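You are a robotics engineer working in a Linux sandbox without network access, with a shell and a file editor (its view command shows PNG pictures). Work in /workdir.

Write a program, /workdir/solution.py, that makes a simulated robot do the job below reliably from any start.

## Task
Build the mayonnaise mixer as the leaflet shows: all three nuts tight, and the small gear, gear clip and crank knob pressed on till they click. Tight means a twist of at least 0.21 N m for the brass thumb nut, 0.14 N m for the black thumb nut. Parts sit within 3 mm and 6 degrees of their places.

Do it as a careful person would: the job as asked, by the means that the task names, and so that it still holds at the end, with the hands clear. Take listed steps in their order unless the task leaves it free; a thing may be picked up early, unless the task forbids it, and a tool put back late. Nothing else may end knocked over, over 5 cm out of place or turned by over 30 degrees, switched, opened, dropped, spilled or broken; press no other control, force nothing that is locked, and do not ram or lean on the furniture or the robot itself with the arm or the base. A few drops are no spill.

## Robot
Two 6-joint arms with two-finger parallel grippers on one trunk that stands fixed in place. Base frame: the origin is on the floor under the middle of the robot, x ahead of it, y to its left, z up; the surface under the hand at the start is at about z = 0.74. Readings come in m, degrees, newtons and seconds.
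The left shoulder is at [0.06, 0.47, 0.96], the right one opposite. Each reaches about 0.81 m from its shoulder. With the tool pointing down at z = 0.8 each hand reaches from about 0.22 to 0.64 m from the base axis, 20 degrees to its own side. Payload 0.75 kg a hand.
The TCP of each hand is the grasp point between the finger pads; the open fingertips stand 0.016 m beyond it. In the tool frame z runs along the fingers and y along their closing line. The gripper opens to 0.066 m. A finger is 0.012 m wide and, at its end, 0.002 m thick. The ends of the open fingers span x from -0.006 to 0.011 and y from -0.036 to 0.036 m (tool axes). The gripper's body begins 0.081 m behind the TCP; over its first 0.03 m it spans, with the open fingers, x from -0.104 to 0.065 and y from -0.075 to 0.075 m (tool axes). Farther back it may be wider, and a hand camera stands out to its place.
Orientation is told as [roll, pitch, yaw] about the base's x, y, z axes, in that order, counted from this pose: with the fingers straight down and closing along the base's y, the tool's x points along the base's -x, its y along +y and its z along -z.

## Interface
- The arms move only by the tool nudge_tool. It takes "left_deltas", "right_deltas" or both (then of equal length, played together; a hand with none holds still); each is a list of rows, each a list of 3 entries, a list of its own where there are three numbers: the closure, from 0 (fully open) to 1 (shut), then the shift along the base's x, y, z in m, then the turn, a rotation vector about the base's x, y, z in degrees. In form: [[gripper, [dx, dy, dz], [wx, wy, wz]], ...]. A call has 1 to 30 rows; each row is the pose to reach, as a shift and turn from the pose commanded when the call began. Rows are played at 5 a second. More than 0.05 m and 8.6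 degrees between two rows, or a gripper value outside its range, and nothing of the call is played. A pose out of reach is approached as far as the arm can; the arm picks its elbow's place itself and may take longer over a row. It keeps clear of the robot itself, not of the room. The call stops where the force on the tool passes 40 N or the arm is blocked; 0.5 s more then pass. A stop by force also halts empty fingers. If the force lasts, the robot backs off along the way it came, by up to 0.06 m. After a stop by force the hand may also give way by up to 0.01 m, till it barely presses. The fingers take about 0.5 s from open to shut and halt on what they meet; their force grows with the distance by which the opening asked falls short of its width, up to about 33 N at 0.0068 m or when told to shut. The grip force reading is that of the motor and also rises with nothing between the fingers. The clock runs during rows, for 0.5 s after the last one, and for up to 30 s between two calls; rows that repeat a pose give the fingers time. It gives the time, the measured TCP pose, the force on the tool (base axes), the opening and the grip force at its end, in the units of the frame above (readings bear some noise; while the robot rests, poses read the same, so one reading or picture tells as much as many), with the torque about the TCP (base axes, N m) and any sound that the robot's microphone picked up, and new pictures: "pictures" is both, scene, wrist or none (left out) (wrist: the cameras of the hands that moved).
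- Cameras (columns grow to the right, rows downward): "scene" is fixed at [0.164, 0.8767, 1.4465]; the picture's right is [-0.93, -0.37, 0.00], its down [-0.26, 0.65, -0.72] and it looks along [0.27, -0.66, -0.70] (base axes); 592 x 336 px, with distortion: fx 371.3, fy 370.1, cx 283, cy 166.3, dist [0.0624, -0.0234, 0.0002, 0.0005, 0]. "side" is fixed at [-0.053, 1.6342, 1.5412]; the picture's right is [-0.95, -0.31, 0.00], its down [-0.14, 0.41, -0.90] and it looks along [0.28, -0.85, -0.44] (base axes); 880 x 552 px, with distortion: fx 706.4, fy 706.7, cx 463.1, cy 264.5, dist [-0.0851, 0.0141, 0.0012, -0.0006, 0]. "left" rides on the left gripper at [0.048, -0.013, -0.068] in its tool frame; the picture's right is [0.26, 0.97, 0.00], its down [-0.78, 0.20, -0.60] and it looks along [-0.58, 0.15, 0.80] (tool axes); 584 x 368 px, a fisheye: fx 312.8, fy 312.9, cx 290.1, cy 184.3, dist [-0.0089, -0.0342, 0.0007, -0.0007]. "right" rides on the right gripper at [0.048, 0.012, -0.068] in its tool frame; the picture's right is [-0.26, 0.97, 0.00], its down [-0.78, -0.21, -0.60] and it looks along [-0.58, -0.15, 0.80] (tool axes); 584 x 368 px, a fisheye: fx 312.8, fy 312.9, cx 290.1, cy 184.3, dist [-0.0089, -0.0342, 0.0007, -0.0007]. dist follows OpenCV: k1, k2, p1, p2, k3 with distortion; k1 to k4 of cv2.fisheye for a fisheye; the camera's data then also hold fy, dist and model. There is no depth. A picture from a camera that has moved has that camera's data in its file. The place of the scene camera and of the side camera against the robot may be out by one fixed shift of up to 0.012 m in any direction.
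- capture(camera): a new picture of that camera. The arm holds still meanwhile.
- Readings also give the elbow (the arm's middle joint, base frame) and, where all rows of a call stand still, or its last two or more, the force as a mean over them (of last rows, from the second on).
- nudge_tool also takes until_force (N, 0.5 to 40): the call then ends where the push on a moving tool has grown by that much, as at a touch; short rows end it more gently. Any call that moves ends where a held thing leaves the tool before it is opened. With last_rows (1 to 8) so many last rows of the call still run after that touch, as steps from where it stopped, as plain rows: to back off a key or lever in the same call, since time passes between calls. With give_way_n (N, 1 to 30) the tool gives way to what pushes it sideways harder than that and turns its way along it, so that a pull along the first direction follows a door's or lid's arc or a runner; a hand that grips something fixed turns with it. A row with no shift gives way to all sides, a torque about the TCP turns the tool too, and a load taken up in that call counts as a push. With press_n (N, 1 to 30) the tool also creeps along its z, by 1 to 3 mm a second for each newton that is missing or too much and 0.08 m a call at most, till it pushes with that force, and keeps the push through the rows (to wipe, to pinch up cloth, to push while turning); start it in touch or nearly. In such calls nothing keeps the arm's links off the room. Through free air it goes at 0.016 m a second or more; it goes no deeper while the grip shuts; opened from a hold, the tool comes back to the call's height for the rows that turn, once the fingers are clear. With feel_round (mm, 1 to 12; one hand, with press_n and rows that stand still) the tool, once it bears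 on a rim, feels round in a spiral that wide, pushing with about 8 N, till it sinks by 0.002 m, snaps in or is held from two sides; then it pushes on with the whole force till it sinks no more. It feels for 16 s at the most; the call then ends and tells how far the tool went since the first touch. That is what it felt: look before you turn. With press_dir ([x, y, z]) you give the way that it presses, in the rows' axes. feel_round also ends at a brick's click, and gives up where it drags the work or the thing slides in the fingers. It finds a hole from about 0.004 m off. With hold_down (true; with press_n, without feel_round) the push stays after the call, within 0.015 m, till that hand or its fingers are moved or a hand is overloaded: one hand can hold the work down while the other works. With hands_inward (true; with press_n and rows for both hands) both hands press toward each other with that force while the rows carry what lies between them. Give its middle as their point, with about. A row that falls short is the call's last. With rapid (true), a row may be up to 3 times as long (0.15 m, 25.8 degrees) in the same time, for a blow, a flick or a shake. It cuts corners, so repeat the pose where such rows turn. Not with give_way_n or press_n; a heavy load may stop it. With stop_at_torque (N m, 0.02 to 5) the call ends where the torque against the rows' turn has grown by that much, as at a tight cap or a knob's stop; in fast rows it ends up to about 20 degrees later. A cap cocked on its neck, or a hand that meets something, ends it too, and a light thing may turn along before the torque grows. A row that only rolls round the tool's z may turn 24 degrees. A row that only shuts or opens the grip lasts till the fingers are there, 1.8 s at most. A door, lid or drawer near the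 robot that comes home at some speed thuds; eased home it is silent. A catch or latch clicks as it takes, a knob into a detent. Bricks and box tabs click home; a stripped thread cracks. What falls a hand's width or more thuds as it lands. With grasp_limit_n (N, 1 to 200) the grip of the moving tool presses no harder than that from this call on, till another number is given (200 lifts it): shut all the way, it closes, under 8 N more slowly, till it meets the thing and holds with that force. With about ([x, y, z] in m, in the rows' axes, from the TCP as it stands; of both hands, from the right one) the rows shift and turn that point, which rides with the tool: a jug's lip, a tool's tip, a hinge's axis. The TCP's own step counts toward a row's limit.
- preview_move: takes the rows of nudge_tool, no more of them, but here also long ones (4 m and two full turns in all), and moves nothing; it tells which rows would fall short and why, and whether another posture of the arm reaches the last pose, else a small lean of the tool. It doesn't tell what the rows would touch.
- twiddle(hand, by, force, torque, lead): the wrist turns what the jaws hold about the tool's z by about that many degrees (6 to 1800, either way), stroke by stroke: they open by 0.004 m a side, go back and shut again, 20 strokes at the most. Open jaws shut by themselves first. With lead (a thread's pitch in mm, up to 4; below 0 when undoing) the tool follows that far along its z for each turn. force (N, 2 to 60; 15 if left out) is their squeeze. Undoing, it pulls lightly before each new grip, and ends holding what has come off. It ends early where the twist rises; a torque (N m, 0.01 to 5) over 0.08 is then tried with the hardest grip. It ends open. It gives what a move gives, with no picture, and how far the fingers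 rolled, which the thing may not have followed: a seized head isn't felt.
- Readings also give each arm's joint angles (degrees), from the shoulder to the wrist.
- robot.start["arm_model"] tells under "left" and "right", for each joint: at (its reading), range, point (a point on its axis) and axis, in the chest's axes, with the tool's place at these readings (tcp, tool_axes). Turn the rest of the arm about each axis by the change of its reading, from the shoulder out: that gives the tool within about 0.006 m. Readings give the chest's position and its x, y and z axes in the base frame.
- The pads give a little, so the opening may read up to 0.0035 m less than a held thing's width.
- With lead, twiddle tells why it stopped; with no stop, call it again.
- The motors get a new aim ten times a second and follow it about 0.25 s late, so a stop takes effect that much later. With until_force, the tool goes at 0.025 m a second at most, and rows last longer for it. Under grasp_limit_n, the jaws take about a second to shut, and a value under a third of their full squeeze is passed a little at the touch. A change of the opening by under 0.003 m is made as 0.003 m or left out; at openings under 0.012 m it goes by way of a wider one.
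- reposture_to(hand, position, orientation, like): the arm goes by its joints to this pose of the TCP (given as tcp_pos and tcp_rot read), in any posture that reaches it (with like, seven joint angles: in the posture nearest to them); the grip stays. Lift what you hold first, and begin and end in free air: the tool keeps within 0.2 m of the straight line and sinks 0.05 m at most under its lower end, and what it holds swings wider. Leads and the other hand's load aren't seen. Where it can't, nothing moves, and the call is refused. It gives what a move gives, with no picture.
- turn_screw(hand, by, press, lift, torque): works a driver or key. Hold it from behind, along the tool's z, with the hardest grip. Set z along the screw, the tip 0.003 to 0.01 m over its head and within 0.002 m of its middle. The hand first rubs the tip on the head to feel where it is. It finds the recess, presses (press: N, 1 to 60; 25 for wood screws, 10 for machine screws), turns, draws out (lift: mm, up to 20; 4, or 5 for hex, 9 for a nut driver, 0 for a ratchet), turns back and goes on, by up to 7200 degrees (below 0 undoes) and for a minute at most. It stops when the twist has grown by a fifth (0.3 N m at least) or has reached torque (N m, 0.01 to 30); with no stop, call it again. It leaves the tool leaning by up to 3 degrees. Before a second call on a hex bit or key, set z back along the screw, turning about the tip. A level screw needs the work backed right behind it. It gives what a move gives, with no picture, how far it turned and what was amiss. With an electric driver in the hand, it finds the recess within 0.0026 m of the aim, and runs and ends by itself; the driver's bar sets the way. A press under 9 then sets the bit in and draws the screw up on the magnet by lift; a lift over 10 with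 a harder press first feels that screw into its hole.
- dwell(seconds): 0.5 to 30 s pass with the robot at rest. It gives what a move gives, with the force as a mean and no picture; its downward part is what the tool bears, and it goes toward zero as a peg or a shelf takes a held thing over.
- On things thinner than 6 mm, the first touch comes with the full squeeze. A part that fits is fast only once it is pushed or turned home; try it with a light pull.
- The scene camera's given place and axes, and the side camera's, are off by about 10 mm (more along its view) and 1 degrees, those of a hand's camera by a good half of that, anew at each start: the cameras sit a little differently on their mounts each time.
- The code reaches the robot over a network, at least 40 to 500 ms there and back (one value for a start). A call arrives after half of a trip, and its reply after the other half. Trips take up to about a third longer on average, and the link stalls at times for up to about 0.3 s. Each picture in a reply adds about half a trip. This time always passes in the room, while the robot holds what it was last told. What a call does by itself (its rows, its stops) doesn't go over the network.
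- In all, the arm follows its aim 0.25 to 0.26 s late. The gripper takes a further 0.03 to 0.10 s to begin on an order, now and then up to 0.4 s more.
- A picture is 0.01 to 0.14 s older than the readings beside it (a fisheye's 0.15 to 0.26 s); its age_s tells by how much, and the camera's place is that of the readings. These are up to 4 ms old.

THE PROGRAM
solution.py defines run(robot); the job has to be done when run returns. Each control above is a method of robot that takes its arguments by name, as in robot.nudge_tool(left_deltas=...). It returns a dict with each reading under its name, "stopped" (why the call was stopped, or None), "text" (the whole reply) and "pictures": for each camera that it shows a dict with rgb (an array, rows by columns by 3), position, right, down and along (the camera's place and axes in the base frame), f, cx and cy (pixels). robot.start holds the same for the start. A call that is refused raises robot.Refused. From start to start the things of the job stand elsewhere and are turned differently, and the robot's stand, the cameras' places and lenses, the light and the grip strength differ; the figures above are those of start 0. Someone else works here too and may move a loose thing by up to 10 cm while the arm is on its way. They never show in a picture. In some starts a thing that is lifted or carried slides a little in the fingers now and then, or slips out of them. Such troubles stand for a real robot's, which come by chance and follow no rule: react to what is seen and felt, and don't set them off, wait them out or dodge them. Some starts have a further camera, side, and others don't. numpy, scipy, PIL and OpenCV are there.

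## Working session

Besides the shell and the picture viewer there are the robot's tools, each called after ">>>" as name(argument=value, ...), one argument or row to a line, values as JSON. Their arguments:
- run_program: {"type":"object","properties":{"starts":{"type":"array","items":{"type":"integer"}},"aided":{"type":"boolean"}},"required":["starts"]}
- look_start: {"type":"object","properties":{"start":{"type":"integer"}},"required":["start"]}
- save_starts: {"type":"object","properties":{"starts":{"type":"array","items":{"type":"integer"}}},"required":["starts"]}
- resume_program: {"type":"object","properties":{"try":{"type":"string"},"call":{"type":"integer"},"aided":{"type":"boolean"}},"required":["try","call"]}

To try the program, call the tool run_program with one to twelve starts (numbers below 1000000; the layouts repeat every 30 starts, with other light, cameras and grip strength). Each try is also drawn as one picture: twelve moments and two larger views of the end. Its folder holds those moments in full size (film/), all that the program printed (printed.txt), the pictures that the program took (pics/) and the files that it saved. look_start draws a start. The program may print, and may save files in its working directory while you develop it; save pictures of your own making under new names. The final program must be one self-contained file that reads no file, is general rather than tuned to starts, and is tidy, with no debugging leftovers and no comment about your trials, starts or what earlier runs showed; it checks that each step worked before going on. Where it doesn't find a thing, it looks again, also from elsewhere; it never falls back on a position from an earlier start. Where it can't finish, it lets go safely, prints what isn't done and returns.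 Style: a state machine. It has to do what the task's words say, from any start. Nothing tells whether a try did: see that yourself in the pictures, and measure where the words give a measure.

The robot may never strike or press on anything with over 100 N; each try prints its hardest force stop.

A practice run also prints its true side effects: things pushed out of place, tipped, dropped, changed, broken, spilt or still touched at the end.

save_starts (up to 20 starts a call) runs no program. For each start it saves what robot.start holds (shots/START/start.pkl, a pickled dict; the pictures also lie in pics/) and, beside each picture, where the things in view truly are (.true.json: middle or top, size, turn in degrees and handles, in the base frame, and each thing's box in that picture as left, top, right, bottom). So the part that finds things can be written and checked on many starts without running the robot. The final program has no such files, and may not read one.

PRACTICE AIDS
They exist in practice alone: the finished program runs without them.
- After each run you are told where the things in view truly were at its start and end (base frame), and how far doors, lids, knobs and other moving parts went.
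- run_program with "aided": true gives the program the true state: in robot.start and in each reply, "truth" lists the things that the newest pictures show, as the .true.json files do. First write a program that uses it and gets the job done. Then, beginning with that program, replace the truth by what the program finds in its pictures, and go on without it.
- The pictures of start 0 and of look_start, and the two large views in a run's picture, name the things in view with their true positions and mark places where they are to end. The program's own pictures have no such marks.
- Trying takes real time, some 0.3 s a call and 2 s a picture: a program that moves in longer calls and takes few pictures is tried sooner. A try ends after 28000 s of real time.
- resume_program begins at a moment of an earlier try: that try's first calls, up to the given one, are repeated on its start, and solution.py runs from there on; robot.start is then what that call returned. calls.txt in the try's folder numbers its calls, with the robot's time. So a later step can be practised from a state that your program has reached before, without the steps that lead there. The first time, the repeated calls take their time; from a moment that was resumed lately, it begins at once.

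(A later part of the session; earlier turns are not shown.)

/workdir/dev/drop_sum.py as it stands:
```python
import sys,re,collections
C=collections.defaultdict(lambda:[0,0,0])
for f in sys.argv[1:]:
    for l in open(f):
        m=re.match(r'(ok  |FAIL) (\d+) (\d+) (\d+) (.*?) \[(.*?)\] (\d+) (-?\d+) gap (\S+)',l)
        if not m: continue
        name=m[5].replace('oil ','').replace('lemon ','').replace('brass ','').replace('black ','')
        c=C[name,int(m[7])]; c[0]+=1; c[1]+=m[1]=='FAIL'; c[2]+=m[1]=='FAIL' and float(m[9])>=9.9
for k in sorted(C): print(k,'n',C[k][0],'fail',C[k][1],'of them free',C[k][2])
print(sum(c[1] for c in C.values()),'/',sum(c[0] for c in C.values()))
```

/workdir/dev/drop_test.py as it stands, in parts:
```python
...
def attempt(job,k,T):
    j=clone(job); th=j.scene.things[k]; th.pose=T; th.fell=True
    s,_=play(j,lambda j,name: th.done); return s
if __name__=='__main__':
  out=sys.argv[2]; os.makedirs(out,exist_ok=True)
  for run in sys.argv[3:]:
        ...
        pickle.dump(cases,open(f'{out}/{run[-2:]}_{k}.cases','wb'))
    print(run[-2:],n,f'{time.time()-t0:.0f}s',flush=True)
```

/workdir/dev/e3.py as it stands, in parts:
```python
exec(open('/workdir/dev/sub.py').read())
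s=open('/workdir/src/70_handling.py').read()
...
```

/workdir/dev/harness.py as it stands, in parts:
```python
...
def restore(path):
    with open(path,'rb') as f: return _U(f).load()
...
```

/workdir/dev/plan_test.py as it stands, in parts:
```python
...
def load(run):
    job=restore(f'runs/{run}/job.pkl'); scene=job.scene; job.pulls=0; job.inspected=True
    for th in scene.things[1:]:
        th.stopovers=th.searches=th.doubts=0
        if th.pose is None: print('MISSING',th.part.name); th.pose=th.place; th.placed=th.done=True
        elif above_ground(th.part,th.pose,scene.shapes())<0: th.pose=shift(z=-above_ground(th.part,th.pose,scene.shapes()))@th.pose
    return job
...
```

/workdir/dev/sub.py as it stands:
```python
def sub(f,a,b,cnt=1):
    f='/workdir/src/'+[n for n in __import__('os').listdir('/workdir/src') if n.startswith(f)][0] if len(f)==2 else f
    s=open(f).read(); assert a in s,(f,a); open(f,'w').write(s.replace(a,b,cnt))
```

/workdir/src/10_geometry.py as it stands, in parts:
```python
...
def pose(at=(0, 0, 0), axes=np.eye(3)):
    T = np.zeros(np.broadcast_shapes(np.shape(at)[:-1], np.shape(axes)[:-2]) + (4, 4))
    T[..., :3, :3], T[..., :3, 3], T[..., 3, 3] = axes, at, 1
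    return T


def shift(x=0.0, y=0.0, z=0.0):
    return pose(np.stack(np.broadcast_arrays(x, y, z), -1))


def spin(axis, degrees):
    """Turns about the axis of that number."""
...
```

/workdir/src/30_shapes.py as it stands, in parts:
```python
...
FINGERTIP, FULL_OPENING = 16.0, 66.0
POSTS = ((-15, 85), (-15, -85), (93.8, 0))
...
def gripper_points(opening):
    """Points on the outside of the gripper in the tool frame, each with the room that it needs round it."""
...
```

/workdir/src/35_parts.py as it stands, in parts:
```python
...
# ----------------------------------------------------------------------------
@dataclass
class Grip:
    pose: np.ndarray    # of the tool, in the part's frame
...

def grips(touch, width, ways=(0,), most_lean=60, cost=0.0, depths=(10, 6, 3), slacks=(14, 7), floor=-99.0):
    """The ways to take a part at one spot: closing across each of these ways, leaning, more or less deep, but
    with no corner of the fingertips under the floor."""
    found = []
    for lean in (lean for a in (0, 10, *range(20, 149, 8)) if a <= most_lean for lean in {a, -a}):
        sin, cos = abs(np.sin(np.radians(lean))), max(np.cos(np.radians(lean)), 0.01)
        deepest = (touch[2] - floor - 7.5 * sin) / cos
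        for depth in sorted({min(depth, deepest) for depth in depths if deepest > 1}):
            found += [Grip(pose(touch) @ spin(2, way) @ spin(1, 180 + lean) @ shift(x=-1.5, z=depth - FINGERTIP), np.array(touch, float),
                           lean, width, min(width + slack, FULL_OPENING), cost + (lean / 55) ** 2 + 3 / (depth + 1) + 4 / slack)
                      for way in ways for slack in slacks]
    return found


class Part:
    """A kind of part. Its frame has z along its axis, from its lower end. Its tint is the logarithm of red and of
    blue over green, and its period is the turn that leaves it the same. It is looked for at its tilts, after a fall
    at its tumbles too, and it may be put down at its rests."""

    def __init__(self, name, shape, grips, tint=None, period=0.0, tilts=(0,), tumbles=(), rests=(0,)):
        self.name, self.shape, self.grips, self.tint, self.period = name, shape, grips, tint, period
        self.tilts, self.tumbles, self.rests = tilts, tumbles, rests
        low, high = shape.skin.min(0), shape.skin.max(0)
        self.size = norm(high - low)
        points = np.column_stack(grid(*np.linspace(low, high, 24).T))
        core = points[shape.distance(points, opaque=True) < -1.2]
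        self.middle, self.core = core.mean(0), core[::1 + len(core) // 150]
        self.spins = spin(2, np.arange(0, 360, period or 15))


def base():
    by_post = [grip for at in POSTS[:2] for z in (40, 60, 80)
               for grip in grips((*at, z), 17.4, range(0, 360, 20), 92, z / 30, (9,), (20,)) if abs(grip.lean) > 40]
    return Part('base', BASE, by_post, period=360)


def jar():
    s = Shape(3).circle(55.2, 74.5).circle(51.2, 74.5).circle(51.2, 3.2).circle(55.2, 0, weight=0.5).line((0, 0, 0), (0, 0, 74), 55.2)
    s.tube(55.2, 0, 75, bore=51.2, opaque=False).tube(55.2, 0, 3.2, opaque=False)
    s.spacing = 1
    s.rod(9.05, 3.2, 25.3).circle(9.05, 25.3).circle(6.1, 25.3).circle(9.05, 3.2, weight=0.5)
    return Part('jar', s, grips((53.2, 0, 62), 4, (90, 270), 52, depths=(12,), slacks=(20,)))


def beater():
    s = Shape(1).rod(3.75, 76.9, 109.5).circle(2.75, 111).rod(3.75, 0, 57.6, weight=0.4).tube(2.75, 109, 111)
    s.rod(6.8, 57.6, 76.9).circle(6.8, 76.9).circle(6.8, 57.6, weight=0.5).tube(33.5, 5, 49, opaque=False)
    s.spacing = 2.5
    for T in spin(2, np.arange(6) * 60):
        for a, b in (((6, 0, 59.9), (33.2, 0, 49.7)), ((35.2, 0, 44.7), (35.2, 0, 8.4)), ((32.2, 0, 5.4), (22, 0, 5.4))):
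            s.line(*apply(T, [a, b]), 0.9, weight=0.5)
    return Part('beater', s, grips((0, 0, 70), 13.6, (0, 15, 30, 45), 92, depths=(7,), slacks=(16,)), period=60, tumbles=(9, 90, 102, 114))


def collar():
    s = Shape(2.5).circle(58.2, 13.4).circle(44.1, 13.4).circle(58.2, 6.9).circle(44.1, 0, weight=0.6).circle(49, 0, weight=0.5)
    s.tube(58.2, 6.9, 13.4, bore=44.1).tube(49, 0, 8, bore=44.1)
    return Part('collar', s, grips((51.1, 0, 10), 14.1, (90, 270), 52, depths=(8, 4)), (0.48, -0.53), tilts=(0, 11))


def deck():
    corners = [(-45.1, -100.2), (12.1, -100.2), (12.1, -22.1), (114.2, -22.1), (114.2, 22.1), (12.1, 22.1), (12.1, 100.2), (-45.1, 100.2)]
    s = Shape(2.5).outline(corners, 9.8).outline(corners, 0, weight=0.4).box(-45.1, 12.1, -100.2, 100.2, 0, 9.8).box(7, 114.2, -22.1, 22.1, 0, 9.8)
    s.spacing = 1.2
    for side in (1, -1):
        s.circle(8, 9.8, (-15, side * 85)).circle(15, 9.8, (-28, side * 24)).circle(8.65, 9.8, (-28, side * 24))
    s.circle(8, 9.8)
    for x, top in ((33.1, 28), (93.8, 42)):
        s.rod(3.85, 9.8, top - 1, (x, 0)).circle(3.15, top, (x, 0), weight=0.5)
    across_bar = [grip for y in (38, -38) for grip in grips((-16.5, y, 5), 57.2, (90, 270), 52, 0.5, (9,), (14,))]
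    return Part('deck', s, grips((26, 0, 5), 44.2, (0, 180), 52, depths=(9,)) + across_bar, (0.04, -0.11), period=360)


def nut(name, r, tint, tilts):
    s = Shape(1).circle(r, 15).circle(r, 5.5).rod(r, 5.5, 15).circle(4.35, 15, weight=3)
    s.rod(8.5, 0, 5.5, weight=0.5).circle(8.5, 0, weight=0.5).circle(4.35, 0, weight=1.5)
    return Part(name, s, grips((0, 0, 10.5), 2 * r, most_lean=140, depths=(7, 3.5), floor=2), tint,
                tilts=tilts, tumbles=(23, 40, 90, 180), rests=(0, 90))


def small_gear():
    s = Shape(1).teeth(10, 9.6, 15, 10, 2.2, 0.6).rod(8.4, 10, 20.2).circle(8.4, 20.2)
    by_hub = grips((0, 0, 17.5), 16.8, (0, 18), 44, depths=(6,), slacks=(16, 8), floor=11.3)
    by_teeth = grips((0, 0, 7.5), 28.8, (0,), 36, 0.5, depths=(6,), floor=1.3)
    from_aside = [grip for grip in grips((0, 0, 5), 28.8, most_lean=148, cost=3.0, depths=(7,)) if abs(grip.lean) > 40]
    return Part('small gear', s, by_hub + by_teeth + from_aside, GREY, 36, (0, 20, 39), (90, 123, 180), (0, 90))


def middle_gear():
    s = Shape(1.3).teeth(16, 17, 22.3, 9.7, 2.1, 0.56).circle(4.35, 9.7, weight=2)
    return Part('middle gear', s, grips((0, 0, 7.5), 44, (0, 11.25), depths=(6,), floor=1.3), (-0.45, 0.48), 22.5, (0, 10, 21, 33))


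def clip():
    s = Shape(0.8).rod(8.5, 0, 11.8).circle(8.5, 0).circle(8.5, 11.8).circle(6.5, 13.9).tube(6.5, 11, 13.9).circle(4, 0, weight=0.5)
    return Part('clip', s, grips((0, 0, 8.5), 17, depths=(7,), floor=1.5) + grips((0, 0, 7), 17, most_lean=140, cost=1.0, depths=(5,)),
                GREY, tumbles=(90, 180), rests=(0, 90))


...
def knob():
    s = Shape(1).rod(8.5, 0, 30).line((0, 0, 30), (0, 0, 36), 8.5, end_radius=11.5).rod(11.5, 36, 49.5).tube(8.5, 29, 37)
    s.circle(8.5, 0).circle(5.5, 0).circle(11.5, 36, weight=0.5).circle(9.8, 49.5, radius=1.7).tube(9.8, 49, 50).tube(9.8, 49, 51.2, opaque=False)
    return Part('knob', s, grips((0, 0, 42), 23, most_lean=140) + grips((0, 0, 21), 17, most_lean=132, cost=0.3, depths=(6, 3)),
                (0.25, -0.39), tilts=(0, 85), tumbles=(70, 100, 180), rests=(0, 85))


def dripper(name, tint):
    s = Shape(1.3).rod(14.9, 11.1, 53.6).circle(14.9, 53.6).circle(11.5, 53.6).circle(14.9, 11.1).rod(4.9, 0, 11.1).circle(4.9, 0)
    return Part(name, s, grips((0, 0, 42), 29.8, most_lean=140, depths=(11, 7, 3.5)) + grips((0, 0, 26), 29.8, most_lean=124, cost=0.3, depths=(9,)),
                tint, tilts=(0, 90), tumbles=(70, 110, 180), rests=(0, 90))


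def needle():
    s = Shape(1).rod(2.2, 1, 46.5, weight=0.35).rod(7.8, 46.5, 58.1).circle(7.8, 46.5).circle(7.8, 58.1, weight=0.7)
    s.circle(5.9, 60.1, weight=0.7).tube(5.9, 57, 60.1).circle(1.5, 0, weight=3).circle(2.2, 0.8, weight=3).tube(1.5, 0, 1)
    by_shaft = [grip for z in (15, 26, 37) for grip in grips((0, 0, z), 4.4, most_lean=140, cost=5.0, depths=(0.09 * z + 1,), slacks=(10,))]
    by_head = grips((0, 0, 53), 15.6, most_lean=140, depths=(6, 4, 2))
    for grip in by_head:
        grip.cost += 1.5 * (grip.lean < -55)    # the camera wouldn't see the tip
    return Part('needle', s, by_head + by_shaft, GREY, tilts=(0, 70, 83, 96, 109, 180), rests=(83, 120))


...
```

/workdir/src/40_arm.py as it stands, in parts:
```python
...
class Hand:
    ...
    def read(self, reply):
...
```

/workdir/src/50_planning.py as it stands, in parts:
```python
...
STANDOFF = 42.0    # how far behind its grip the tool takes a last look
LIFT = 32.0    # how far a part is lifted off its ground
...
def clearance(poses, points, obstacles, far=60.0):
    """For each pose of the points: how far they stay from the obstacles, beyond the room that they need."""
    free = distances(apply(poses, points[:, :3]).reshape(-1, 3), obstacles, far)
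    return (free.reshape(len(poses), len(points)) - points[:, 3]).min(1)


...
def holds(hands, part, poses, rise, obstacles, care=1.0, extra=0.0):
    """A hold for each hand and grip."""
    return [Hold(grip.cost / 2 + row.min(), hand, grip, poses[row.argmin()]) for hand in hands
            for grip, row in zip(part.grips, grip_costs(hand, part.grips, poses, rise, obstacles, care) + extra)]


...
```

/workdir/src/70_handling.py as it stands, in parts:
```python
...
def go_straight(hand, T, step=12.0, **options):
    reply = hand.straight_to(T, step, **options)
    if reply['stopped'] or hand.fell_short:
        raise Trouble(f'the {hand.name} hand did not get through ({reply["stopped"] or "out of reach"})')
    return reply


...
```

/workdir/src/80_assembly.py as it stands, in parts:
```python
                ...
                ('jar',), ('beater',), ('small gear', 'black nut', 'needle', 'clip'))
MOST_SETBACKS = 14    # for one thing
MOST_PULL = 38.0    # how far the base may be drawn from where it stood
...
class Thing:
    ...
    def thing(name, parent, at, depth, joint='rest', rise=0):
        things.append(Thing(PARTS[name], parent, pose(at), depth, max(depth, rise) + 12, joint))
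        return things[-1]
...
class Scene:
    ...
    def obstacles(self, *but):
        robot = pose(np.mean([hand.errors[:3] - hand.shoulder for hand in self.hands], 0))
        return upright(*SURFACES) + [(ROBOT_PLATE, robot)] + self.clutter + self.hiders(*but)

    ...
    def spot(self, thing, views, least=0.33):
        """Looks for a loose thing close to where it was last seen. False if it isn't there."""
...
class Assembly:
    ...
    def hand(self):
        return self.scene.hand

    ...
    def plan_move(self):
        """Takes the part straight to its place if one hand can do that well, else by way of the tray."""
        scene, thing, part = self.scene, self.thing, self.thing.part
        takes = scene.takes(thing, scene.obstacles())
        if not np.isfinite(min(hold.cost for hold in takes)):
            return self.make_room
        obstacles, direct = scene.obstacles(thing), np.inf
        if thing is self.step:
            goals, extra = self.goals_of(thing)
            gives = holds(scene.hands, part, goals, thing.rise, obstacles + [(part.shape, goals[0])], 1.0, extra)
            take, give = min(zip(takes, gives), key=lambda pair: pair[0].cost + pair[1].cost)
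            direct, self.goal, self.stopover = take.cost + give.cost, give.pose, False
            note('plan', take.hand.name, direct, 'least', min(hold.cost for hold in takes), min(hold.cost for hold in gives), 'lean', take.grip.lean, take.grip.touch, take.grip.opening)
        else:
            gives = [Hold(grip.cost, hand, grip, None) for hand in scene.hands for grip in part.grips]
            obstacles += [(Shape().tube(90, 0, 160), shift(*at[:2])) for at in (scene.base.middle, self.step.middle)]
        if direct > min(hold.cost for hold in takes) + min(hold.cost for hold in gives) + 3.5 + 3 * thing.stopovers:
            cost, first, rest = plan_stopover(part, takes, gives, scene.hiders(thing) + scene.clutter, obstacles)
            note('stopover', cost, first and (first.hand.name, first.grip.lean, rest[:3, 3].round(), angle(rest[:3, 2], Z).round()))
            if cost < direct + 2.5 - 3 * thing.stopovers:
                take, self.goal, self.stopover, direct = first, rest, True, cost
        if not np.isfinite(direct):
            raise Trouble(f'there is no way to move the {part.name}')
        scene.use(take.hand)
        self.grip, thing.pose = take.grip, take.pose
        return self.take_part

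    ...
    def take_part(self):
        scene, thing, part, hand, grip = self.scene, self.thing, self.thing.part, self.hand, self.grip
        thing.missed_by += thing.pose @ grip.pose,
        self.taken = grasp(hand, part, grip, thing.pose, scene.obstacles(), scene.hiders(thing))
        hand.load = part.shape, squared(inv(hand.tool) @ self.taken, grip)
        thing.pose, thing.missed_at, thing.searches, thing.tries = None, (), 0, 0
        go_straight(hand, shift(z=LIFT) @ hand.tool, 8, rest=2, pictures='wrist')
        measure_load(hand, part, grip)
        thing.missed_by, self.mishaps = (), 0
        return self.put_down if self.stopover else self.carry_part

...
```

```bash
cd /workdir; sed -n 1,330p src/20_vision.py | grep -n "class Shape" ; awk '/^class Shape/,/^def seen_edges/' src/20_vision.py; grep -h "^FAIL" v/drop[AB].txt | grep -v "nut.* 180 \|clip.* 180 " | awk '{$1="";print}' | sed 's/FAIL(there is no way to/NO/; s/the .*//' | sort -k4,5 | cut -c1-110 | head -150
```

```text
72:class Shape:
class Shape:
    """Points on a thing's edges, and the solids that hide them. An edge with a radius is seen by its outline."""

    def __init__(self, spacing=1.5):
        self.spacing = spacing
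        self.edges = np.zeros((0, 8))    # point, tangent, radius of the rounding, weight
        self.tubes = []
        self.hulls = []
        self.skin = np.zeros((0, 3))    # points on the outside of the solids

    def curve(self, points, tangents, radius=0.0, weight=1.0):
        ones = np.ones(len(points))
        for side in ((1, -1) if np.any(radius) else (1,)):
            rows = np.column_stack([points, unit(tangents) * ones[:, None], side * radius * ones, weight * ones])
            self.edges = np.vstack([self.edges, rows])
        return self

    def line(self, a, b, radius=0.0, weight=1.0, end_radius=None):
        a, b = np.array(a, float), np.array(b, float)
        count = max(2, int(norm(b - a) / self.spacing + 0.43))
        share = (np.arange(count) + 0.5) / count
        if end_radius is not None:
            radius = radius + share * (end_radius - radius)
        return self.curve(a + share[:, None] * (b - a), b - a, radius, weight)

    def outline(self, corners, z, radius=0.0, weight=1.0):
        for a, b in zip(corners, corners[1:] + corners[:1]):
            self.line((*a, z), (*b, z), radius, weight)
        return self

    def circle(self, r, z, at=(0, 0), radius=0.0, weight=1.0):
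        a = np.linspace(0, 2 * np.pi, max(16, int(2 * np.pi * r / self.spacing)), endpoint=False)
        points = np.column_stack([at[0] + r * np.cos(a), at[1] + r * np.sin(a), z + 0 * a])
        return self.curve(points, np.column_stack([-np.sin(a), np.cos(a), 0 * a]), radius, weight)

    def tube(self, r, z0, z1, at=(0, 0), bore=0.0, opaque=True):
        self.tubes.append((at[0], at[1], z0, z1, r, bore, opaque))
        a, z = grid(np.linspace(0, 2 * np.pi, 8 if r < 10 else 16, endpoint=False), np.linspace(z0, z1, 2 + int((z1 - z0) / 30)))
        self.skin = np.vstack([self.skin, np.column_stack([at[0] + r * np.cos(a), at[1] + r * np.sin(a), z])])
        return self

    def rod(self, r, z0, z1, at=(0, 0), bore=0.0, weight=1.0):
        return self.line((*at, z0), (*at, z1), r, weight).tube(r, z0, z1, at, bore)

    def teeth(self, count, root, tip, height, foot=2.1, point=0.45):
        """A gear's teeth, the first of them along x."""
        for T in spin(2, np.arange(count) * 360 / count):
            for side in (1, -1):
                self.line(*apply(T, [(root, side * foot, height), (tip, side * point, height)]))
            self.line(*apply(T, [(tip, 0, 0), (tip, 0, height - 2)]), weight=0.3)
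        return self.tube(tip - 1.5, 0, height).tube(tip, 0, height, opaque=False)

    def hull(self, corners):
        self.hulls.append(np.unique(ConvexHull(corners).equations.round(6), axis=0))
        self.skin = np.vstack([self.skin, corners])
        return self

    def box(self, x0, x1, y0, y1, z0, z1):
        return self.hull([(x, y, z) for x in (x0, x1) for y in (y0, y1) for z in (z0, z1)])

    def add(self, other, T=np.eye(4)):
        """Takes in another shape that stands upright at that pose."""
        R = T[:3, :3]
        self.edges = np.vstack([self.edges, np.column_stack([apply(T, other.edges[:, :3]), other.edges[:, 3:6] @ R.T, other.edges[:, 6:]])])
        self.skin = np.vstack([self.skin, apply(T, other.skin)])
        for x, y, z0, z1, *rest in other.tubes:
            foot = apply(T, (x, y, z0))
            self.tubes.append((*foot, foot[2] + z1 - z0, *rest))
        self.hulls += [planes @ inv(T) for planes in other.hulls]
        return self

    def contour(self, eye):
        """The edge points as seen from the eye, all in the shape's own frame."""
        points, tangents, radius = self.edges[:, :3], self.edges[:, 3:6], self.edges[:, 6:7]
        to_eye = eye - points
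        to_eye -= (to_eye * tangents).sum(1, keepdims=True) * tangents
        share = np.minimum(np.abs(radius) / (np.linalg.norm(to_eye, axis=1, keepdims=True) + 1e-9), 0.999)
        to_eye = unit(to_eye)
        return points + np.abs(radius) * share * to_eye + radius * np.sqrt(1 - share ** 2) * np.cross(tangents, to_eye)

    def hides(self, points, eye, skin=0.25):
        """Which points are hidden from the eye. The solids are taken smaller by the skin."""
        way = eye - points
        way = np.where(np.abs(way) < 1e-9, 1e-9, way)
        hidden = np.zeros(len(points), bool)
        for x, y, z0, z1, r, bore, _ in (tube for tube in self.tubes if tube[6]):
            p, w = points[:, :2] - (x, y), way[:, :2]
            a, b = (w * w).sum(1), (p * w).sum(1)
            root = np.sqrt(np.maximum(b * b - a * ((p * p).sum(1) - (r - skin) ** 2), 0))
            low, high = (z0 + skin - points[:, 2]) / way[:, 2], (z1 - skin - points[:, 2]) / way[:, 2]
            enter = np.maximum(np.maximum((-b - root) / a, np.minimum(low, high)), 0)
            leave = np.minimum(np.minimum((-b + root) / a, np.maximum(low, high)), 1)
            out = np.maximum(*(np.linalg.norm(p + t[:, None] * w, axis=1) for t in (enter, leave)))
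            hidden |= (enter < leave) & (out > (bore + skin if bore else -1))
        for planes in self.hulls:
            rate = way @ planes[:, :3].T
            t = -(points @ planes[:, :3].T + planes[:, 3] + skin) / np.where(np.abs(rate) < 1e-9, 1e-9, rate)
            hidden |= np.where(rate < 0, t, 0).max(1, initial=0) < np.where(rate >= 0, t, 1).min(1, initial=1)
        return hidden

    def distance(self, points, opaque=False):
        """How far the points are from the solids; below zero inside."""
        least = np.full(points.shape[:-1], np.inf)
        for x, y, z0, z1, r, bore, _ in (tube for tube in self.tubes if tube[6] or not opaque):
            out = np.hypot(points[..., 0] - x, points[..., 1] - y)
            aside = np.maximum(out - r, bore - out) if bore else out - r
            along = np.maximum(z0 - points[..., 2], points[..., 2] - z1)
            least = np.minimum(least, np.where((aside > 0) & (along > 0), np.hypot(aside, along), np.maximum(aside, along)))
        for planes in self.hulls:
            least = np.minimum(least, (points @ planes[:, :3].T + planes[:, 3]).max(-1))
        return least


def hidden_in(view, points, others=()):
    """Which points are hidden by the fingers or by other (shape, pose) pairs."""
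    eye = view.pose[:3, 3]
    hidden = np.zeros(len(points), bool)
    for shape, T in [(shape, view.pose @ T) for shape, T in view.blockers] + list(others):
        back = inv(T)
        hidden |= shape.hides(apply(back, points), apply(back, eye), skin=-0.8)
    return hidden


def in_the_way(views, shape, T, others):
    """Those of the other (shape, pose) pairs that may hide some of the shape."""
    def ball(shape, T):
        return apply(T, (shape.skin.min(0) + shape.skin.max(0)) / 2), norm(np.ptp(shape.skin, axis=0)) / 2
    middle, size = ball(shape, T)
    lines = np.concatenate([np.linspace(middle, view.pose[:3, 3], 20) for view in views])
    return [other for other in others if np.linalg.norm(lines - ball(*other)[0], axis=1).min() < ball(*other)[1] + size + 10]


def seen_edges(view, shape, T, others=()):
 84 2 1 beater [ 1. 134. 31.] 102 -33 gap 0.8 NO take 
 45 2 2 beater [-116. 103. 31.] 102 -74 gap 9.1 NO move 
 53 2 2 beater [-131. 98. 33.] 90 -55 gap 1.8 NO move 
 52 2 2 beater [-26. 162. 31.] 102 -64 gap 1.8 NO take 
 58 2 2 beater [-37. 91. 49.] 102 28 gap 1.4 NO take 
 65 2 4 beater [-44. 100. 51.] 90 -58 gap 0.4 NO take 
 44 11 1 black nut [ 78. -69. 30.] 149 73 gap 1.4 NO take 
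 44 11 4 black nut [ 97. -24. 27.] 0 0 gap 1.4 NO take 
 45 11 2 black nut [129. 32. 12.] 149 -38 gap 1.6 NO take 
 45 11 4 black nut [ 37. -62. 30.] 149 172 gap 1.4 NO take 
 47 11 1 black nut [-46. -60. 30.] 149 18 gap 1.4 NO take 
 49 11 0 black nut [14. 79. 30.] 149 30 gap 1.4 NO take 
 49 11 4 black nut [-36. -75. 31.] 90 64 gap 1.4 NO take 
 50 11 0 black nut [-88. 10. 13.] 90 131 gap 1.4 NO take 
 50 11 4 black nut [50. 89. 30.] 149 -97 gap 1.4 NO take 
 51 11 4 black nut [-114. 20. 12.] 149 -44 gap 10.0 NO take 
 53 11 1 black nut [-88. 23. 13.] 90 127 gap 0.6 NO take 
 53 11 3 black nut [-63. 39. 30.] 149 -3 gap 1.4 NO take 
 60 11 0 black nut [-104. -15. 12.] 149 -27 gap 10.0 NO take 
 64 11 3 black nut [ 70. -19. 31.] 90 118 gap 1.4 NO take 
 69 11 4 black nut [109. 53. 30.] 149 19 gap 1.4 NO take 
 71 11 4 black nut [-137. -1. 12.] 149 -12 gap 10.0 NO move 
 84 11 1 black nut [ 45. -56. 31.] 90 -137 gap 1.4 NO take 
 85 11 2 black nut [ 62. -32. 27.] 0 0 gap 0.6 NO take 
 87 11 1 black nut [-142. 47. 12.] 149 -88 gap 1.9 NO take 
 53 6 4 brass nut [ -39. -134. 12.] 149 8 gap 10.0 NO take 
 62 5 2 brass nut [-105. -50. 12.] 149 39 gap 2.4 NO take 
 64 6 0 brass nut [ -55. -156. 12.] 149 23 gap 10.0 NO take 
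 64 6 4 brass nut [ -35. -149. 12.] 149 23 gap 10.0 NO take 
 38 9 4 clip [ -84. -106. 9.] 90 57 gap 0.4 NO take 
 42 9 2 clip [ 88. -30. 24.] 0 0 gap 1.4 NO take 
 44 9 0 clip [ 58. -44. 27.] 90 -159 gap 1.4 NO take 
 47 9 2 clip [ -89. -111. 9.] 90 42 gap 5.7 NO take 
 60 9 2 clip [ -28. -104. 27.] 90 47 gap 1.4 NO move 
 64 9 0 clip [ 91. -65. 27.] 90 -151 gap 1.4 NO take 
 50 9 3 clip [-103. -49. 9.] 90 -87 gap 10.0 NO take 
 62 9 0 clip [-117. -65. 9.] 90 84 gap 10.0 NO take 
 64 9 1 clip [-117. 53. 9.] 90 -164 gap 1.7 NO take 
 51 9 2 clip [-121. -41. 9.] 90 -78 gap 10.0 NO take 
 52 9 0 clip [-124. -67. 9.] 90 84 gap 10.0 NO take 
 65 9 0 clip [-140. 60. 9.] 90 -30 gap 2.2 NO take 
 38 9 3 clip [-21. -65. 27.] 90 128 gap 0.3 NO take 
 69 9 4 clip [-23. 70. 24.] 0 0 gap 0.5 NO take 
 43 9 0 clip [-84. 28. 9.] 90 97 gap 1.0 NO take 
 45 9 4 clip [-84. 4. 9.] 90 88 gap 1.6 NO take 
 50 9 0 clip [-85. -18. 9.] 90 138 gap 1.0 NO take 
 56 9 2 clip [-85. -20. 9.] 90 142 gap 1.0 NO take 
 56 9 3 clip [-85. -42. 9.] 90 141 gap 0.7 NO take 
 69 9 1 clip [-85. 58. 9.] 90 29 gap 0.8 NO take 
 70 9 3 clip [-85. -75. 9.] 90 112 gap 0.8 NO take 
 58 9 2 clip [-86. -53. 9.] 90 50 gap 1.4 NO take 
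 63 9 1 clip [-86. -72. 9.] 90 138 gap 1.4 NO take 
 87 9 3 clip [-86. -88. 9.] 90 122 gap 1.6 NO take 
 44 9 2 clip [-87. -72. 9.] 90 77 gap 3.4 NO take 
 43 9 4 clip [110. 15. 24.] 0 0 gap 1.4 NO take 
 85 9 4 clip [17. 71. 27.] 90 93 gap 1.4 NO take 
 63 9 2 clip [68. 23. 27.] 90 -18 gap 1.4 NO take 
 51 9 4 clip [76. 11. 24.] 0 0 gap 1.4 NO take 
 47 12 4 knob [ 76. -68. 29.] 85 149 gap 1.4 NO take 
 69 12 0 knob [ 73. -20. 29.] 85 -98 gap 1.4 NO take 
 84 12 3 knob [ 89. -50. 29.] 85 -158 gap 1.6 NO take 
 85 12 4 knob [ 95. -23. 29.] 85 142 gap 0.3 NO take 
 91 12 3 knob [-49. 47. 29.] 85 52 gap 0.9 NO take 
 85 12 3 knob [108. -21. 29.] 85 -163 gap 1.6 NO take 
 51 12 3 knob [109. 72. 29.] 85 -156 gap 1.6 NO take 
 42 12 3 knob [113. 35. 29.] 85 51 gap 1.4 NO take 
 60 12 0 knob [113. 15. 29.] 85 125 gap 1.6 NO take 
 65 12 4 knob [113. 51. 29.] 85 65 gap 1.4 NO take 
 43 12 1 knob [114. 30. 29.] 85 134 gap 1.6 NO take 
 70 12 4 knob [129. -8. 11.] 85 96 gap 0.9 NO take 
 84 12 0 knob [129. -59. 11.] 85 102 gap 2.2 NO take 
 65 12 1 knob [143. 71. -1.] 85 -92 gap 10.0 PULL:r-44[ -9 -36] NO take 
 48 12 4 knob [191. 30. -1.] 85 65 gap 10.0 PULL:r-52[ -3 -43] NO take 
 51 12 4 knob [58. 74. 29.] 85 -166 gap 1.4 NO take 
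 50 12 2 knob [59. 34. 29.] 85 -60 gap 0.3 NO take 
 66 12 4 knob [59. 79. 29.] 85 -170 gap 1.4 NO take 
 62 12 1 knob [63. 27. 29.] 85 -62 gap 1.4 NO take 
 66 12 1 knob [71. 4. 29.] 85 108 gap 0.4 NO take 
 69 12 1 knob [76. 81. 29.] 85 -169 gap 1.4 NO take 
 50 12 1 knob [83. 15. 29.] 85 -148 gap 0.2 NO take 
 49 12 0 knob [86. 34. 29.] 85 -21 gap 1.4 NO take 
 70 12 1 knob [87. 29. 29.] 85 -140 gap 1.4 NO take 
 48 10 2 large gear [176. -26. -6.] 0 0 gap 10.0 NO take 
 45 14 4 lemon dripper [-45. 58. 33.] 90 31 gap 1.4 NO take 
 49 14 3 lemon dripper [-105. 179. 15.] 90 76 gap 1.3 NO take 
 52 14 0 lemon dripper [-69. 157. 15.] 90 -163 gap 0.8 NO take 
 52 14 3 lemon dripper [-44. 62. 33.] 90 22 gap 1.4 NO take 
 53 14 0 lemon dripper [-98. 200. 15.] 90 18 gap 1.6 NO take 
 60 14 1 lemon dripper [-97. 162. 15.] 90 121 gap 0.8 NO take 
 69 14 0 lemon dripper [-104. 189. 15.] 90 71 gap 0.8 NO take 
 84 14 2 lemon dripper [-134. 255. 15.] 90 -8 gap 1.6 NO take 
 85 14 3 lemon dripper [-39. 90. 33.] 90 72 gap 1.0 NO take 
 97 14 0 lemon dripper [-45. 61. 33.] 90 43 gap 0.9 NO take 
 97 14 3 lemon dripper [-92. 283. 15.] 90 122 gap 1.5 needle:l-44>(83)! needle:l-52>(83)! needle:l-52>(83)! NO
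 60 8 2 middle gear [ 66. -52. 23.] 0 0 gap 1.4 NO take 
 84 8 1 middle gear [ 200. -365. -7.] 0 0 gap 10.0 NO take 
 84 8 2 middle gear [ 204. -332. -7.] 0 0 gap 10.0 NO take 
 84 8 3 middle gear [ 211. -334. -7.] 0 0 gap 10.0 NO take 
 70 16 3 needle [ 20. 152. 8.] 83 -11 gap 10.0 NO take 
 85 15 0 needle [ 45. 114. 8.] 83 4 gap 1.6 NO take 
 69 16 3 needle [-15. 116. 8.] 83 -51 gap 0.3 NO take 
 42 16 4 needle [-179. 129. -4.] 83 87 gap 10.0 NO take 
 66 15 2 needle [-37. 59. 26.] 83 -151 gap 1.4 NO take 
 97 15 0 needle [-38. 120. 8.] 83 -71 gap 1.4 NO take 
 62 16 2 needle [-40. 86. 26.] 83 44 gap 1.4 NO take 
 69 15 4 needle [-41. 138. 8.] 83 -143 gap 10.0 NO take 
 48 16 3 needle [-58. -40. 26.] 83 109 gap 1.4 NO take 
 42 15 0 needle [-65. 164. 8.] 83 179 gap 0.6 NO take 
 42 16 3 needle [-66. 114. 8.] 83 17 gap 1.1 NO take 
 69 16 1 needle [-66. 123. 8.] 83 19 gap 10.0 NO take 
 66 16 2 needle [-72. 112. 8.] 83 -165 gap 0.7 NO take 
 71 15 2 needle [-85. 50. 8.] 83 58 gap 0.4 NO take 
 85 16 2 needle [-85. 59. 8.] 83 -88 gap 3.2 NO take 
 70 16 2 needle [-9. 67. 26.] 83 176 gap 1.1 NO take 
 71 15 3 needle [26. 72. 26.] 83 156 gap 1.4 NO take 
 44 13 1 oil dripper [50. 78. 33.] 90 -46 gap 1.4 NO take 
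 45 13 2 oil dripper [-48. 61. 33.] 90 39 gap 1.4 NO take 
 51 13 4 oil dripper [42. 70. 33.] 90 -113 gap 1.4 NO take 
 52 13 1 oil dripper [-101. 288. 15.] 90 -53 gap 1.7 NO take 
 63 13 1 oil dripper [-18. 529. 3.] 90 155 gap 0.5 NO take 
 71 13 4 oil dripper [-112. 362. 15.] 90 -28 gap 0.7 NO take 
 85 13 4 oil dripper [-118. 252. 15.] 90 168 gap 1.1 NO take 
 38 7 4 small gear [ 17. -173. 14.] 123 31 gap 1.4 NO move 
 42 7 1 small gear [ 104. -176. 15.] 90 55 gap 10.0 NO take 
 43 7 4 small gear [ 81. -56. 26.] 0 0 gap 1.4 NO take 
 46 7 0 small gear [ 56. -63. 33.] 90 -154 gap 1.4 NO take 
 48 7 0 small gear [ 130. -146. 15.] 90 115 gap 10.0 NO take 
 48 7 1 small gear [ 37. -76. 32.] 123 -38 gap 1.4 NO take 
 49 7 0 small gear [ 49. -56. 32.] 123 -105 gap 1.4 NO take 
 49 7 2 small gear [ 151. -204. 2.] 123 -43 gap 10.0 NO take 
 52 7 4 small gear [76. 27. 32.] 123 67 gap 1.4 NO take 
 53 7 0 small gear [ 7. 69. 32.] 123 -43 gap 0.3 NO take 
 56 7 3 small gear [ 225. -250. 3.] 90 100 gap 10.0 NO take 
 60 7 1 small gear [ 54. -121. 14.] 123 24 gap 1.9 NO take 
 64 7 0 small gear [113. -55. 32.] 123 70 gap 1.4 NO take 
 64 7 2 small gear [158. -43. 3.] 90 -179 gap 10.0 PULL:l-52[ 0 36] NO take 
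 64 7 3 small gear [ 66. -27. 32.] 123 -123 gap 0.7 NO take 
 65 7 0 small gear [172. -15. 2.] 123 -141 gap 10.0 PULL:l-52[-35 6] NO take 
 65 7 2 small gear [173. 33. 2.] 123 177 gap 10.0 PULL:r-44[-32 -15] NO take 
 65 7 3 small gear [169. -36. 2.] 123 52 gap 10.0 PULL:l-52[-32 15] NO take 
 65 7 4 small gear [75. 26. 33.] 90 177 gap 1.4 NO take 
 84 7 2 small gear [ 69. -55. 31.] 180 -85 gap 1.4 NO take 
 85 7 1 small gear [ 143. -401. 2.] 123 -84 gap 10.0 NO take 
 85 7 2 small gear [ 145. -378. 2.] 123 -120 gap 10.0 NO take 
 91 7 1 small gear [ 12. -88. 32.] 123 12 gap 1.4 NO take 
 97 7 0 small gear [ 54. -50. 32.] 123 -76 gap 0.8 NO take 
 97 7 3 small gear [ 52. -90. 32.] 123 -99 gap 1.4 NO take 
```

```bash
cd /workdir && cp -r src old/src_j0 && cat > /tmp/e2.py <<'EOF'
exec(open('/workdir/dev/sub.py').read())
s=open('/workdir/src/35_parts.py').read()
a=s.index("def grips("); b=s.index("class Part:")
s=s[:a]+'''def grips(touch, width, ways=(0,), leans=(0, 60), cost=0.0, depths=(10, 6, 3), slacks=(14, 7), floor=-99.0, ceiling=199.0):
    """The ways to take a part at one spot: closing across each of these ways, leaning from its axis within that
    range, more or less deep, but with the corners of the fingertips between floor and ceiling."""
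    found = []
    for lean in (lean for a in (0, 10, *range(20, 181, 8)) if leans[0] <= a <= leans[1] for lean in {a, -a}):
        sin, cos = abs(np.sin(np.radians(lean))), np.cos(np.radians(lean))
        deepest = ((touch[2] - floor if cos > 0 else ceiling - touch[2]) - 7.5 * sin) / abs(cos)
        for depth in sorted({min(depth, deepest) for depth in depths if deepest > 1}):
            found += [Grip(pose(touch) @ spin(2, way) @ spin(1, 180 + lean) @ shift(x=-1.5, z=depth - FINGERTIP), np.array(touch, float),
                           lean, width, min(width + slack, FULL_OPENING), cost + min((lean / 55) ** 2, 6.5) + 3 / (depth + 1) + 4 / slack)
                      for way in ways for slack in slacks]
    return found


def endwise(length, depth):
    """The ways to take a lying part by its two ends, which serve only to get it to a freer spot."""
    middle = np.array([0, 0, length / 2])
    return [Grip(pose(middle) @ spin(1, -90) @ spin(2, 90) @ grip.pose, middle, ENDWISE, length, grip.opening, grip.cost)
            for grip in grips((0, 0, 0), length, (0, 180), (0, 0), 8.0, (depth,), (12, 6))]


'''+s[b:]
s=s.replace("""@dataclass
class Grip:""","""ENDWISE = 90    # the lean of a grip by a part's two ends, and of no other


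@dataclass
class Grip:""")
open('/workdir/src/35_parts.py','w').write(s)
sub('35',"""    by_post = [grip for at in POSTS[:2] for z in (40, 60, 80)
               for grip in grips((*at, z), 17.4, range(0, 360, 20), 92, z / 30, (9,), (20,)) if abs(grip.lean) > 40]""",
"""    by_post = [grip for at in POSTS[:2] for z in (40, 60, 80)
               for grip in grips((*at, z), 17.4, range(0, 360, 20), (44, 92), z / 30, (9,), (20,))]""")
sub('35',"(90, 270), 52, depths=(12,)","(90, 270), (0, 52), depths=(12,)")
sub('35',"(0, 15, 30, 45), 92, depths","(0, 15, 30, 45), (0, 92), depths")
sub('35',"(90, 270), 52, depths=(8, 4)","(90, 270), (0, 52), depths=(8, 4)")
sub('35',"(90, 270), 52, 0.5, (9,)","(90, 270), (0, 52), 0.5, (9,)")
sub('35',"(0, 180), 52, depths=(9,)","(0, 180), (0, 52), depths=(9,)")
sub('35',"""    return Part(name, s, grips((0, 0, 10.5), 2 * r, most_lean=140, depths=(7, 3.5), floor=2), tint,
                tilts=tilts, tumbles=(23, 40, 90, 180), rests=(0, 90))""",
"""    by_head = grips((0, 0, 10.5), 2 * r, leans=(0, 140), depths=(7, 3.5), floor=2)
    from_below = grips((0, 0, 6.5), 2 * r, leans=(108, 180), cost=1.0, depths=(5.5,), ceiling=13.7)
    by_boss = grips((0, 0, 1.5), 17, leans=(100, 180), cost=3.0, depths=(3,), slacks=(9,), ceiling=7)
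    return Part(name, s, by_head + from_below + by_boss + endwise(15, 4), tint,
                tilts=tilts, tumbles=(23, 40, 90, 150, 180), rests=(0, 90, 104, 180))""")
sub('35',"""    by_hub = grips((0, 0, 17.5), 16.8, (0, 18), 44, depths=(6,), slacks=(16, 8), floor=11.3)
    by_teeth = grips((0, 0, 7.5), 28.8, (0,), 36, 0.5, depths=(6,), floor=1.3)
    from_aside = [grip for grip in grips((0, 0, 5), 28.8, most_lean=148, cost=3.0, depths=(7,)) if abs(grip.lean) > 40]
    return Part('small gear', s, by_hub + by_teeth + from_aside, GREY, 36, (0, 20, 39), (90, 123, 180), (0, 90))""",
"""    by_hub = grips((0, 0, 17.5), 16.8, (0, 18), (0, 44), depths=(6,), slacks=(16, 8), floor=11.3)
    by_teeth = grips((0, 0, 7.5), 28.8, leans=(0, 36), cost=0.5, depths=(6,), floor=1.3)
    from_aside = grips((0, 0, 5), 28.8, leans=(44, 180), cost=3.0, depths=(7, 3)) + grips((0, 0, 19), 16.8, leans=(52, 100), cost=4.0, depths=(4,))
    return Part('small gear', s, by_hub + by_teeth + from_aside + endwise(20.2, 4), GREY, 36, (0, 20, 39), (90, 123, 180), (0, 90, 123))""")
sub('35',"""    return Part('middle gear', s, grips((0, 0, 7.5), 44, (0, 11.25), depths=(6,), floor=1.3), (-0.45, 0.48), 22.5, (0, 10, 21, 33))""",
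"""    from_above = grips((0, 0, 7.5), 44, (0, 11.25), depths=(6,), floor=1.3)
    from_aside = grips((0, 0, 9.5), 44, leans=(52, 84), cost=3.0, depths=(6,), floor=1.3)
    return Part('middle gear', s, from_above + from_aside, (-0.45, 0.48), 22.5, (0, 10, 21, 33))""")
sub('35',"""    return Part('clip', s, grips((0, 0, 8.5), 17, depths=(7,), floor=1.5) + grips((0, 0, 7), 17, most_lean=140, cost=1.0, depths=(5,)),
                GREY, tumbles=(90, 180), rests=(0, 90))""",
"""    from_above = grips((0, 0, 8.5), 17, depths=(7,), floor=1.5)
    from_aside = grips((0, 0, 7), 17, leans=(0, 140), cost=1.0, depths=(5,)) + grips((0, 0, 7), 17, leans=(44, 140), cost=2.0, depths=(2,))
    from_below = grips((0, 0, 3), 17, leans=(116, 180), cost=1.0, depths=(6, 3), ceiling=12.6)
    return Part('clip', s, from_above + from_aside + from_below + endwise(13.9, 4), GREY, tumbles=(90, 180), rests=(0, 90, 108, 180))""")
sub('35',"""    return Part('knob', s, grips((0, 0, 42), 23, most_lean=140) + grips((0, 0, 21), 17, most_lean=132, cost=0.3, depths=(6, 3)),
                (0.25, -0.39), tilts=(0, 85), tumbles=(70, 100, 180), rests=(0, 85))""",
"""    by_head = grips((0, 0, 42), 23, leans=(0, 140))
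    by_stem = grips((0, 0, 21), 17, leans=(0, 132), cost=0.3, depths=(6, 3))
    by_foot = grips((0, 0, 4), 17, leans=(100, 180), cost=4.0, depths=(4,))
    return Part('knob', s, by_head + by_stem + by_foot + endwise(50.5, 6), (0.25, -0.39), tilts=(0, 85), tumbles=(70, 100, 180), rests=(0, 85))""")
sub('35',"""    return Part(name, s, grips((0, 0, 42), 29.8, most_lean=140, depths=(11, 7, 3.5)) + grips((0, 0, 26), 29.8, most_lean=124, cost=0.3, depths=(9,)),
                tint, tilts=(0, 90), tumbles=(70, 110, 180), rests=(0, 90))""",
"""    by_cup = grips((0, 0, 42), 29.8, leans=(0, 140), depths=(11, 7, 3.5)) + grips((0, 0, 26), 29.8, leans=(0, 124), cost=0.3, depths=(9,))
    by_ends = [grip for z in (14, 51) for grip in grips((0, 0, z), 29.8, leans=(52, 140), cost=4.0, depths=(4,), slacks=(7,))]
    by_nozzle = grips((0, 0, 1.5), 9.8, leans=(84, 148), cost=6.0, depths=(5,), slacks=(8,), ceiling=10.5)
    return Part(name, s, by_cup + by_ends + by_nozzle, tint, tilts=(0, 90), tumbles=(70, 110, 180), rests=(0, 90))""")
sub('35',"grips((0, 0, z), 4.4, most_lean=140,","grips((0, 0, z), 4.4, leans=(0, 140),")
sub('35',"grips((0, 0, 53), 15.6, most_lean=140,","grips((0, 0, 53), 15.6, leans=(0, 140),")
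sub('80',"""            gives = holds(scene.hands, part, goals, thing.rise, obstacles + [(part.shape, goals[0])], 1.0, extra)
""","""            extra = extra + np.array([[np.inf if abs(grip.lean) >= ENDWISE else 0] for grip in part.grips])
            gives = holds(scene.hands, part, goals, thing.rise, obstacles + [(part.shape, goals[0])], 1.0, extra)
""")
EOF
python3 /tmp/e2.py; grep -n most_lean src/*; grep -ho "plan .* lean -\?[0-9]*" runs/03[01]*/log.txt runs/026*/log.txt | awk '{print $NF}' | sort -n | uniq -c | tr '\n' ' '
cat > dev/drop_redo.py <<'EOF'
"""drop_redo.py files... : the failed cases again"""
_s=open('/workdir/dev/drop_test.py').read(); exec(_s[:_s.index("if __name__=='__main__':\n  out")])
import re
ALL=os.environ.get('ALL'); ONLY=os.environ.get('ONLY','')
for f in sys.argv[1:]:
    for l in open(f):
        m=re.match(r'(ok  |FAIL) (\d+) (\d+) (\d+) (.*?) \[(.*?)\] (\d+) (-?\d+) gap (\S+)',l)
        if not m or ONLY not in m[5]: continue
        if m[1]!='FAIL' and not ALL: print(l,end=''); continue
        job=restore(f'v/drops/{m[2]}_{m[3]}.job'); T=pickle.load(open(f'v/drops/{m[2]}_{m[3]}.cases','rb'))[int(m[4])][0]
        t0=time.time(); s=attempt(job,int(m[3]),T)
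        print('FAIL' if 'FAIL' in s or s.count('>')>5 else 'ok  ',l[5:m.end()],f'{time.time()-t0:.0f}s',s[:130],'NEW',flush=True)
EOF
export OMP_NUM_THREADS=1 OPENBLAS_NUM_THREADS=1; (timeout 560 python3 dev/drop_redo.py v/dropA.txt > v/redoA.txt 2>&1 &) ; timeout 560 python3 dev/drop_redo.py v/dropB.txt > v/redoB.txt 2>&1; sleep 15; python3 dev/drop_sum.py v/redo[AB].txt; tail -n 3 v/redoA.txt
```

```text
      1 -84       5 -76       1 -68       5 -60      31 -52      66 -44     100 -36     117 -28      83 -20      63 -10      66 0       2 10       8 20      11 28      16 36      28 44       6 52       7 60      11 68       7 76       6 84       2 92       1 100       1 108 ('beater', 0) n 33 fail 0 of them free 0
('beater', 90) n 68 fail 2 of them free 0
('beater', 102) n 44 fail 4 of them free 0
('clip', 0) n 35 fail 4 of them free 0
('clip', 90) n 79 fail 13 of them free 0
('clip', 180) n 31 fail 1 of them free 0
('collar', 0) n 145 fail 0 of them free 0
('dripper', 90) n 289 fail 1 of them free 0
('jar', 0) n 145 fail 0 of them free 0
('knob', 85) n 145 fail 24 of them free 2
('large gear', 0) n 145 fail 1 of them free 1
('middle gear', 0) n 145 fail 3 of them free 3
('needle', 83) n 280 fail 17 of them free 4
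('nut', 0) n 145 fail 2 of them free 0
('nut', 90) n 70 fail 5 of them free 0
('nut', 149) n 83 fail 2 of them free 0
('nut', 180) n 137 fail 3 of them free 0
('small gear', 0) n 47 fail 1 of them free 0
('small gear', 90) n 27 fail 4 of them free 3
('small gear', 123) n 46 fail 10 of them free 2
('small gear', 180) n 25 fail 1 of them free 0
98 / 2164
ok   58 16 2 needle [ -4. 147.   8.] 83 -130 gap 10.0  needle:l100>(83) needle:r44
ok   58 16 3 needle [-71.  80.  26.] 83 176 gap 0.6  needle:r36
ok   58 16 4 needle [-123.   84.    8.] 83 -68 gap 4.1  needle:r76
```

```bash
cd /workdir && cat > /tmp/e3.py <<'EOF'
exec(open('/workdir/dev/sub.py').read())
sub('80',"extra = extra + np.array([[np.inf if abs(grip.lean) >= ENDWISE else 0] for grip in part.grips])","extra = extra + np.array([[np.inf if grip.lean == ENDWISE else 0] for grip in part.grips])")
sub('80',"""        if direct > min(hold.cost for hold in takes) + min(hold.cost for hold in gives) + 3.5 + 3 * thing.stopovers:""",
"""        ideal = min(hold.cost for hold in takes) + min(hold.cost for hold in gives)
        if direct > ideal + 3.5 + 3 * thing.stopovers and thing.stopovers < MOST_STOPOVERS:""")
sub('80',"MOST_SETBACKS = 14    # for one thing","MOST_SETBACKS, MOST_STOPOVERS = 14, 10    # for one thing")
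sub('80',"""        go_straight(hand, shift(z=LIFT) @ hand.tool, 8, rest=2, pictures='wrist')
        measure_load""","""        lifted = shift(z=np.array([LIFT / 2, LIFT])) @ hand.tool
        overhung = thing.fell and clearance(lifted, gripper_points(hand.opening), scene.obstacles()).min() < 0
        go_straight(hand, hand.tool @ shift(z=-STANDOFF) if overhung else lifted[1], 8, rest=2, pictures='wrist')
        measure_load""")
EOF
python3 /tmp/e3.py; cat dev/near.py; cat runs/032_start189/printed.txt; ls runs/032_start189 runs/032_start189/film; head -5 runs/032_start189/calls.txt | cut -c1-300
```

```text
"""near.py run x y z [from_n] ... : the nearest pictures of a spot (robot frame, m) in a run's pics"""
exec(open('/workdir/dev/lib.py').read())
def near(run,at,lo=0,count=3,half=70,px=420):
    at=np.array(at)*1000; c=[]
    for f in sorted(glob.glob(f'runs/{run}/pics/*_*t.json')):
        n=int(os.path.basename(f).split('_')[0]); d=json.load(open(f)); p=np.array(d['position'])*1000
        if n>=lo and angle(at-p,d['along'])<32 and all(norm(p-k[3])>40 for k in c): c.append((norm(at-p),f,d,p))
    ims=[]
    for _,f,d,p in sorted(c,key=lambda k:k[0])[:count]:
        v=View(dict(d,rgb=cv2.imread(f[:-4]+'png')[:,:,::-1].copy())); ims.append(virtual(v,pose(at),half,px,label=run[-3:]+' '+os.path.basename(f)[:-5]))
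    return ims
if __name__=='__main__':
    show(near('032_start193',(0.385,-0.148,0.759),175)+near('032_start197',(0.546,-0.037,0.775),380)+near('032_start199',(0.367,0.278,0.766),690))
Setback: the beater is not where it was.
Setback: the beater is not where it was.
Setback: there is no way to take the beater.
Setback: there is no way to take the beater.
Setback: the beater is not where it was.
Setback: the beater is not where it was.
Setback: the beater is not where it was.
Setback: the beater is not where it was.
Setback: the beater is not where it was.
Setback: the beater is not where it was.
Setback: the beater is not where it was.
Setback: there is no way to take the beater.
Setback: the beater is not where it was.
Setback: the clip is not before the fingers.
The mixer is built.
runs/032_start189:
calls.txt
film
film.png
pics
printed.txt
solution.py

runs/032_start189/film:
00_0s.png
01_60s.png
02_110s.png
03_196s.png
04_341s.png
05_615s.png
06_1004s.png
07_1320s.png
08_1635s.png
09_1917s.png
10_2357s.png
11_2766s.png
1 2.6 s nudge_tool
2 5.0 s nudge_tool
3 12.8 s nudge_tool
4 17.7 s nudge_tool
5 22.9 s nudge_tool
```

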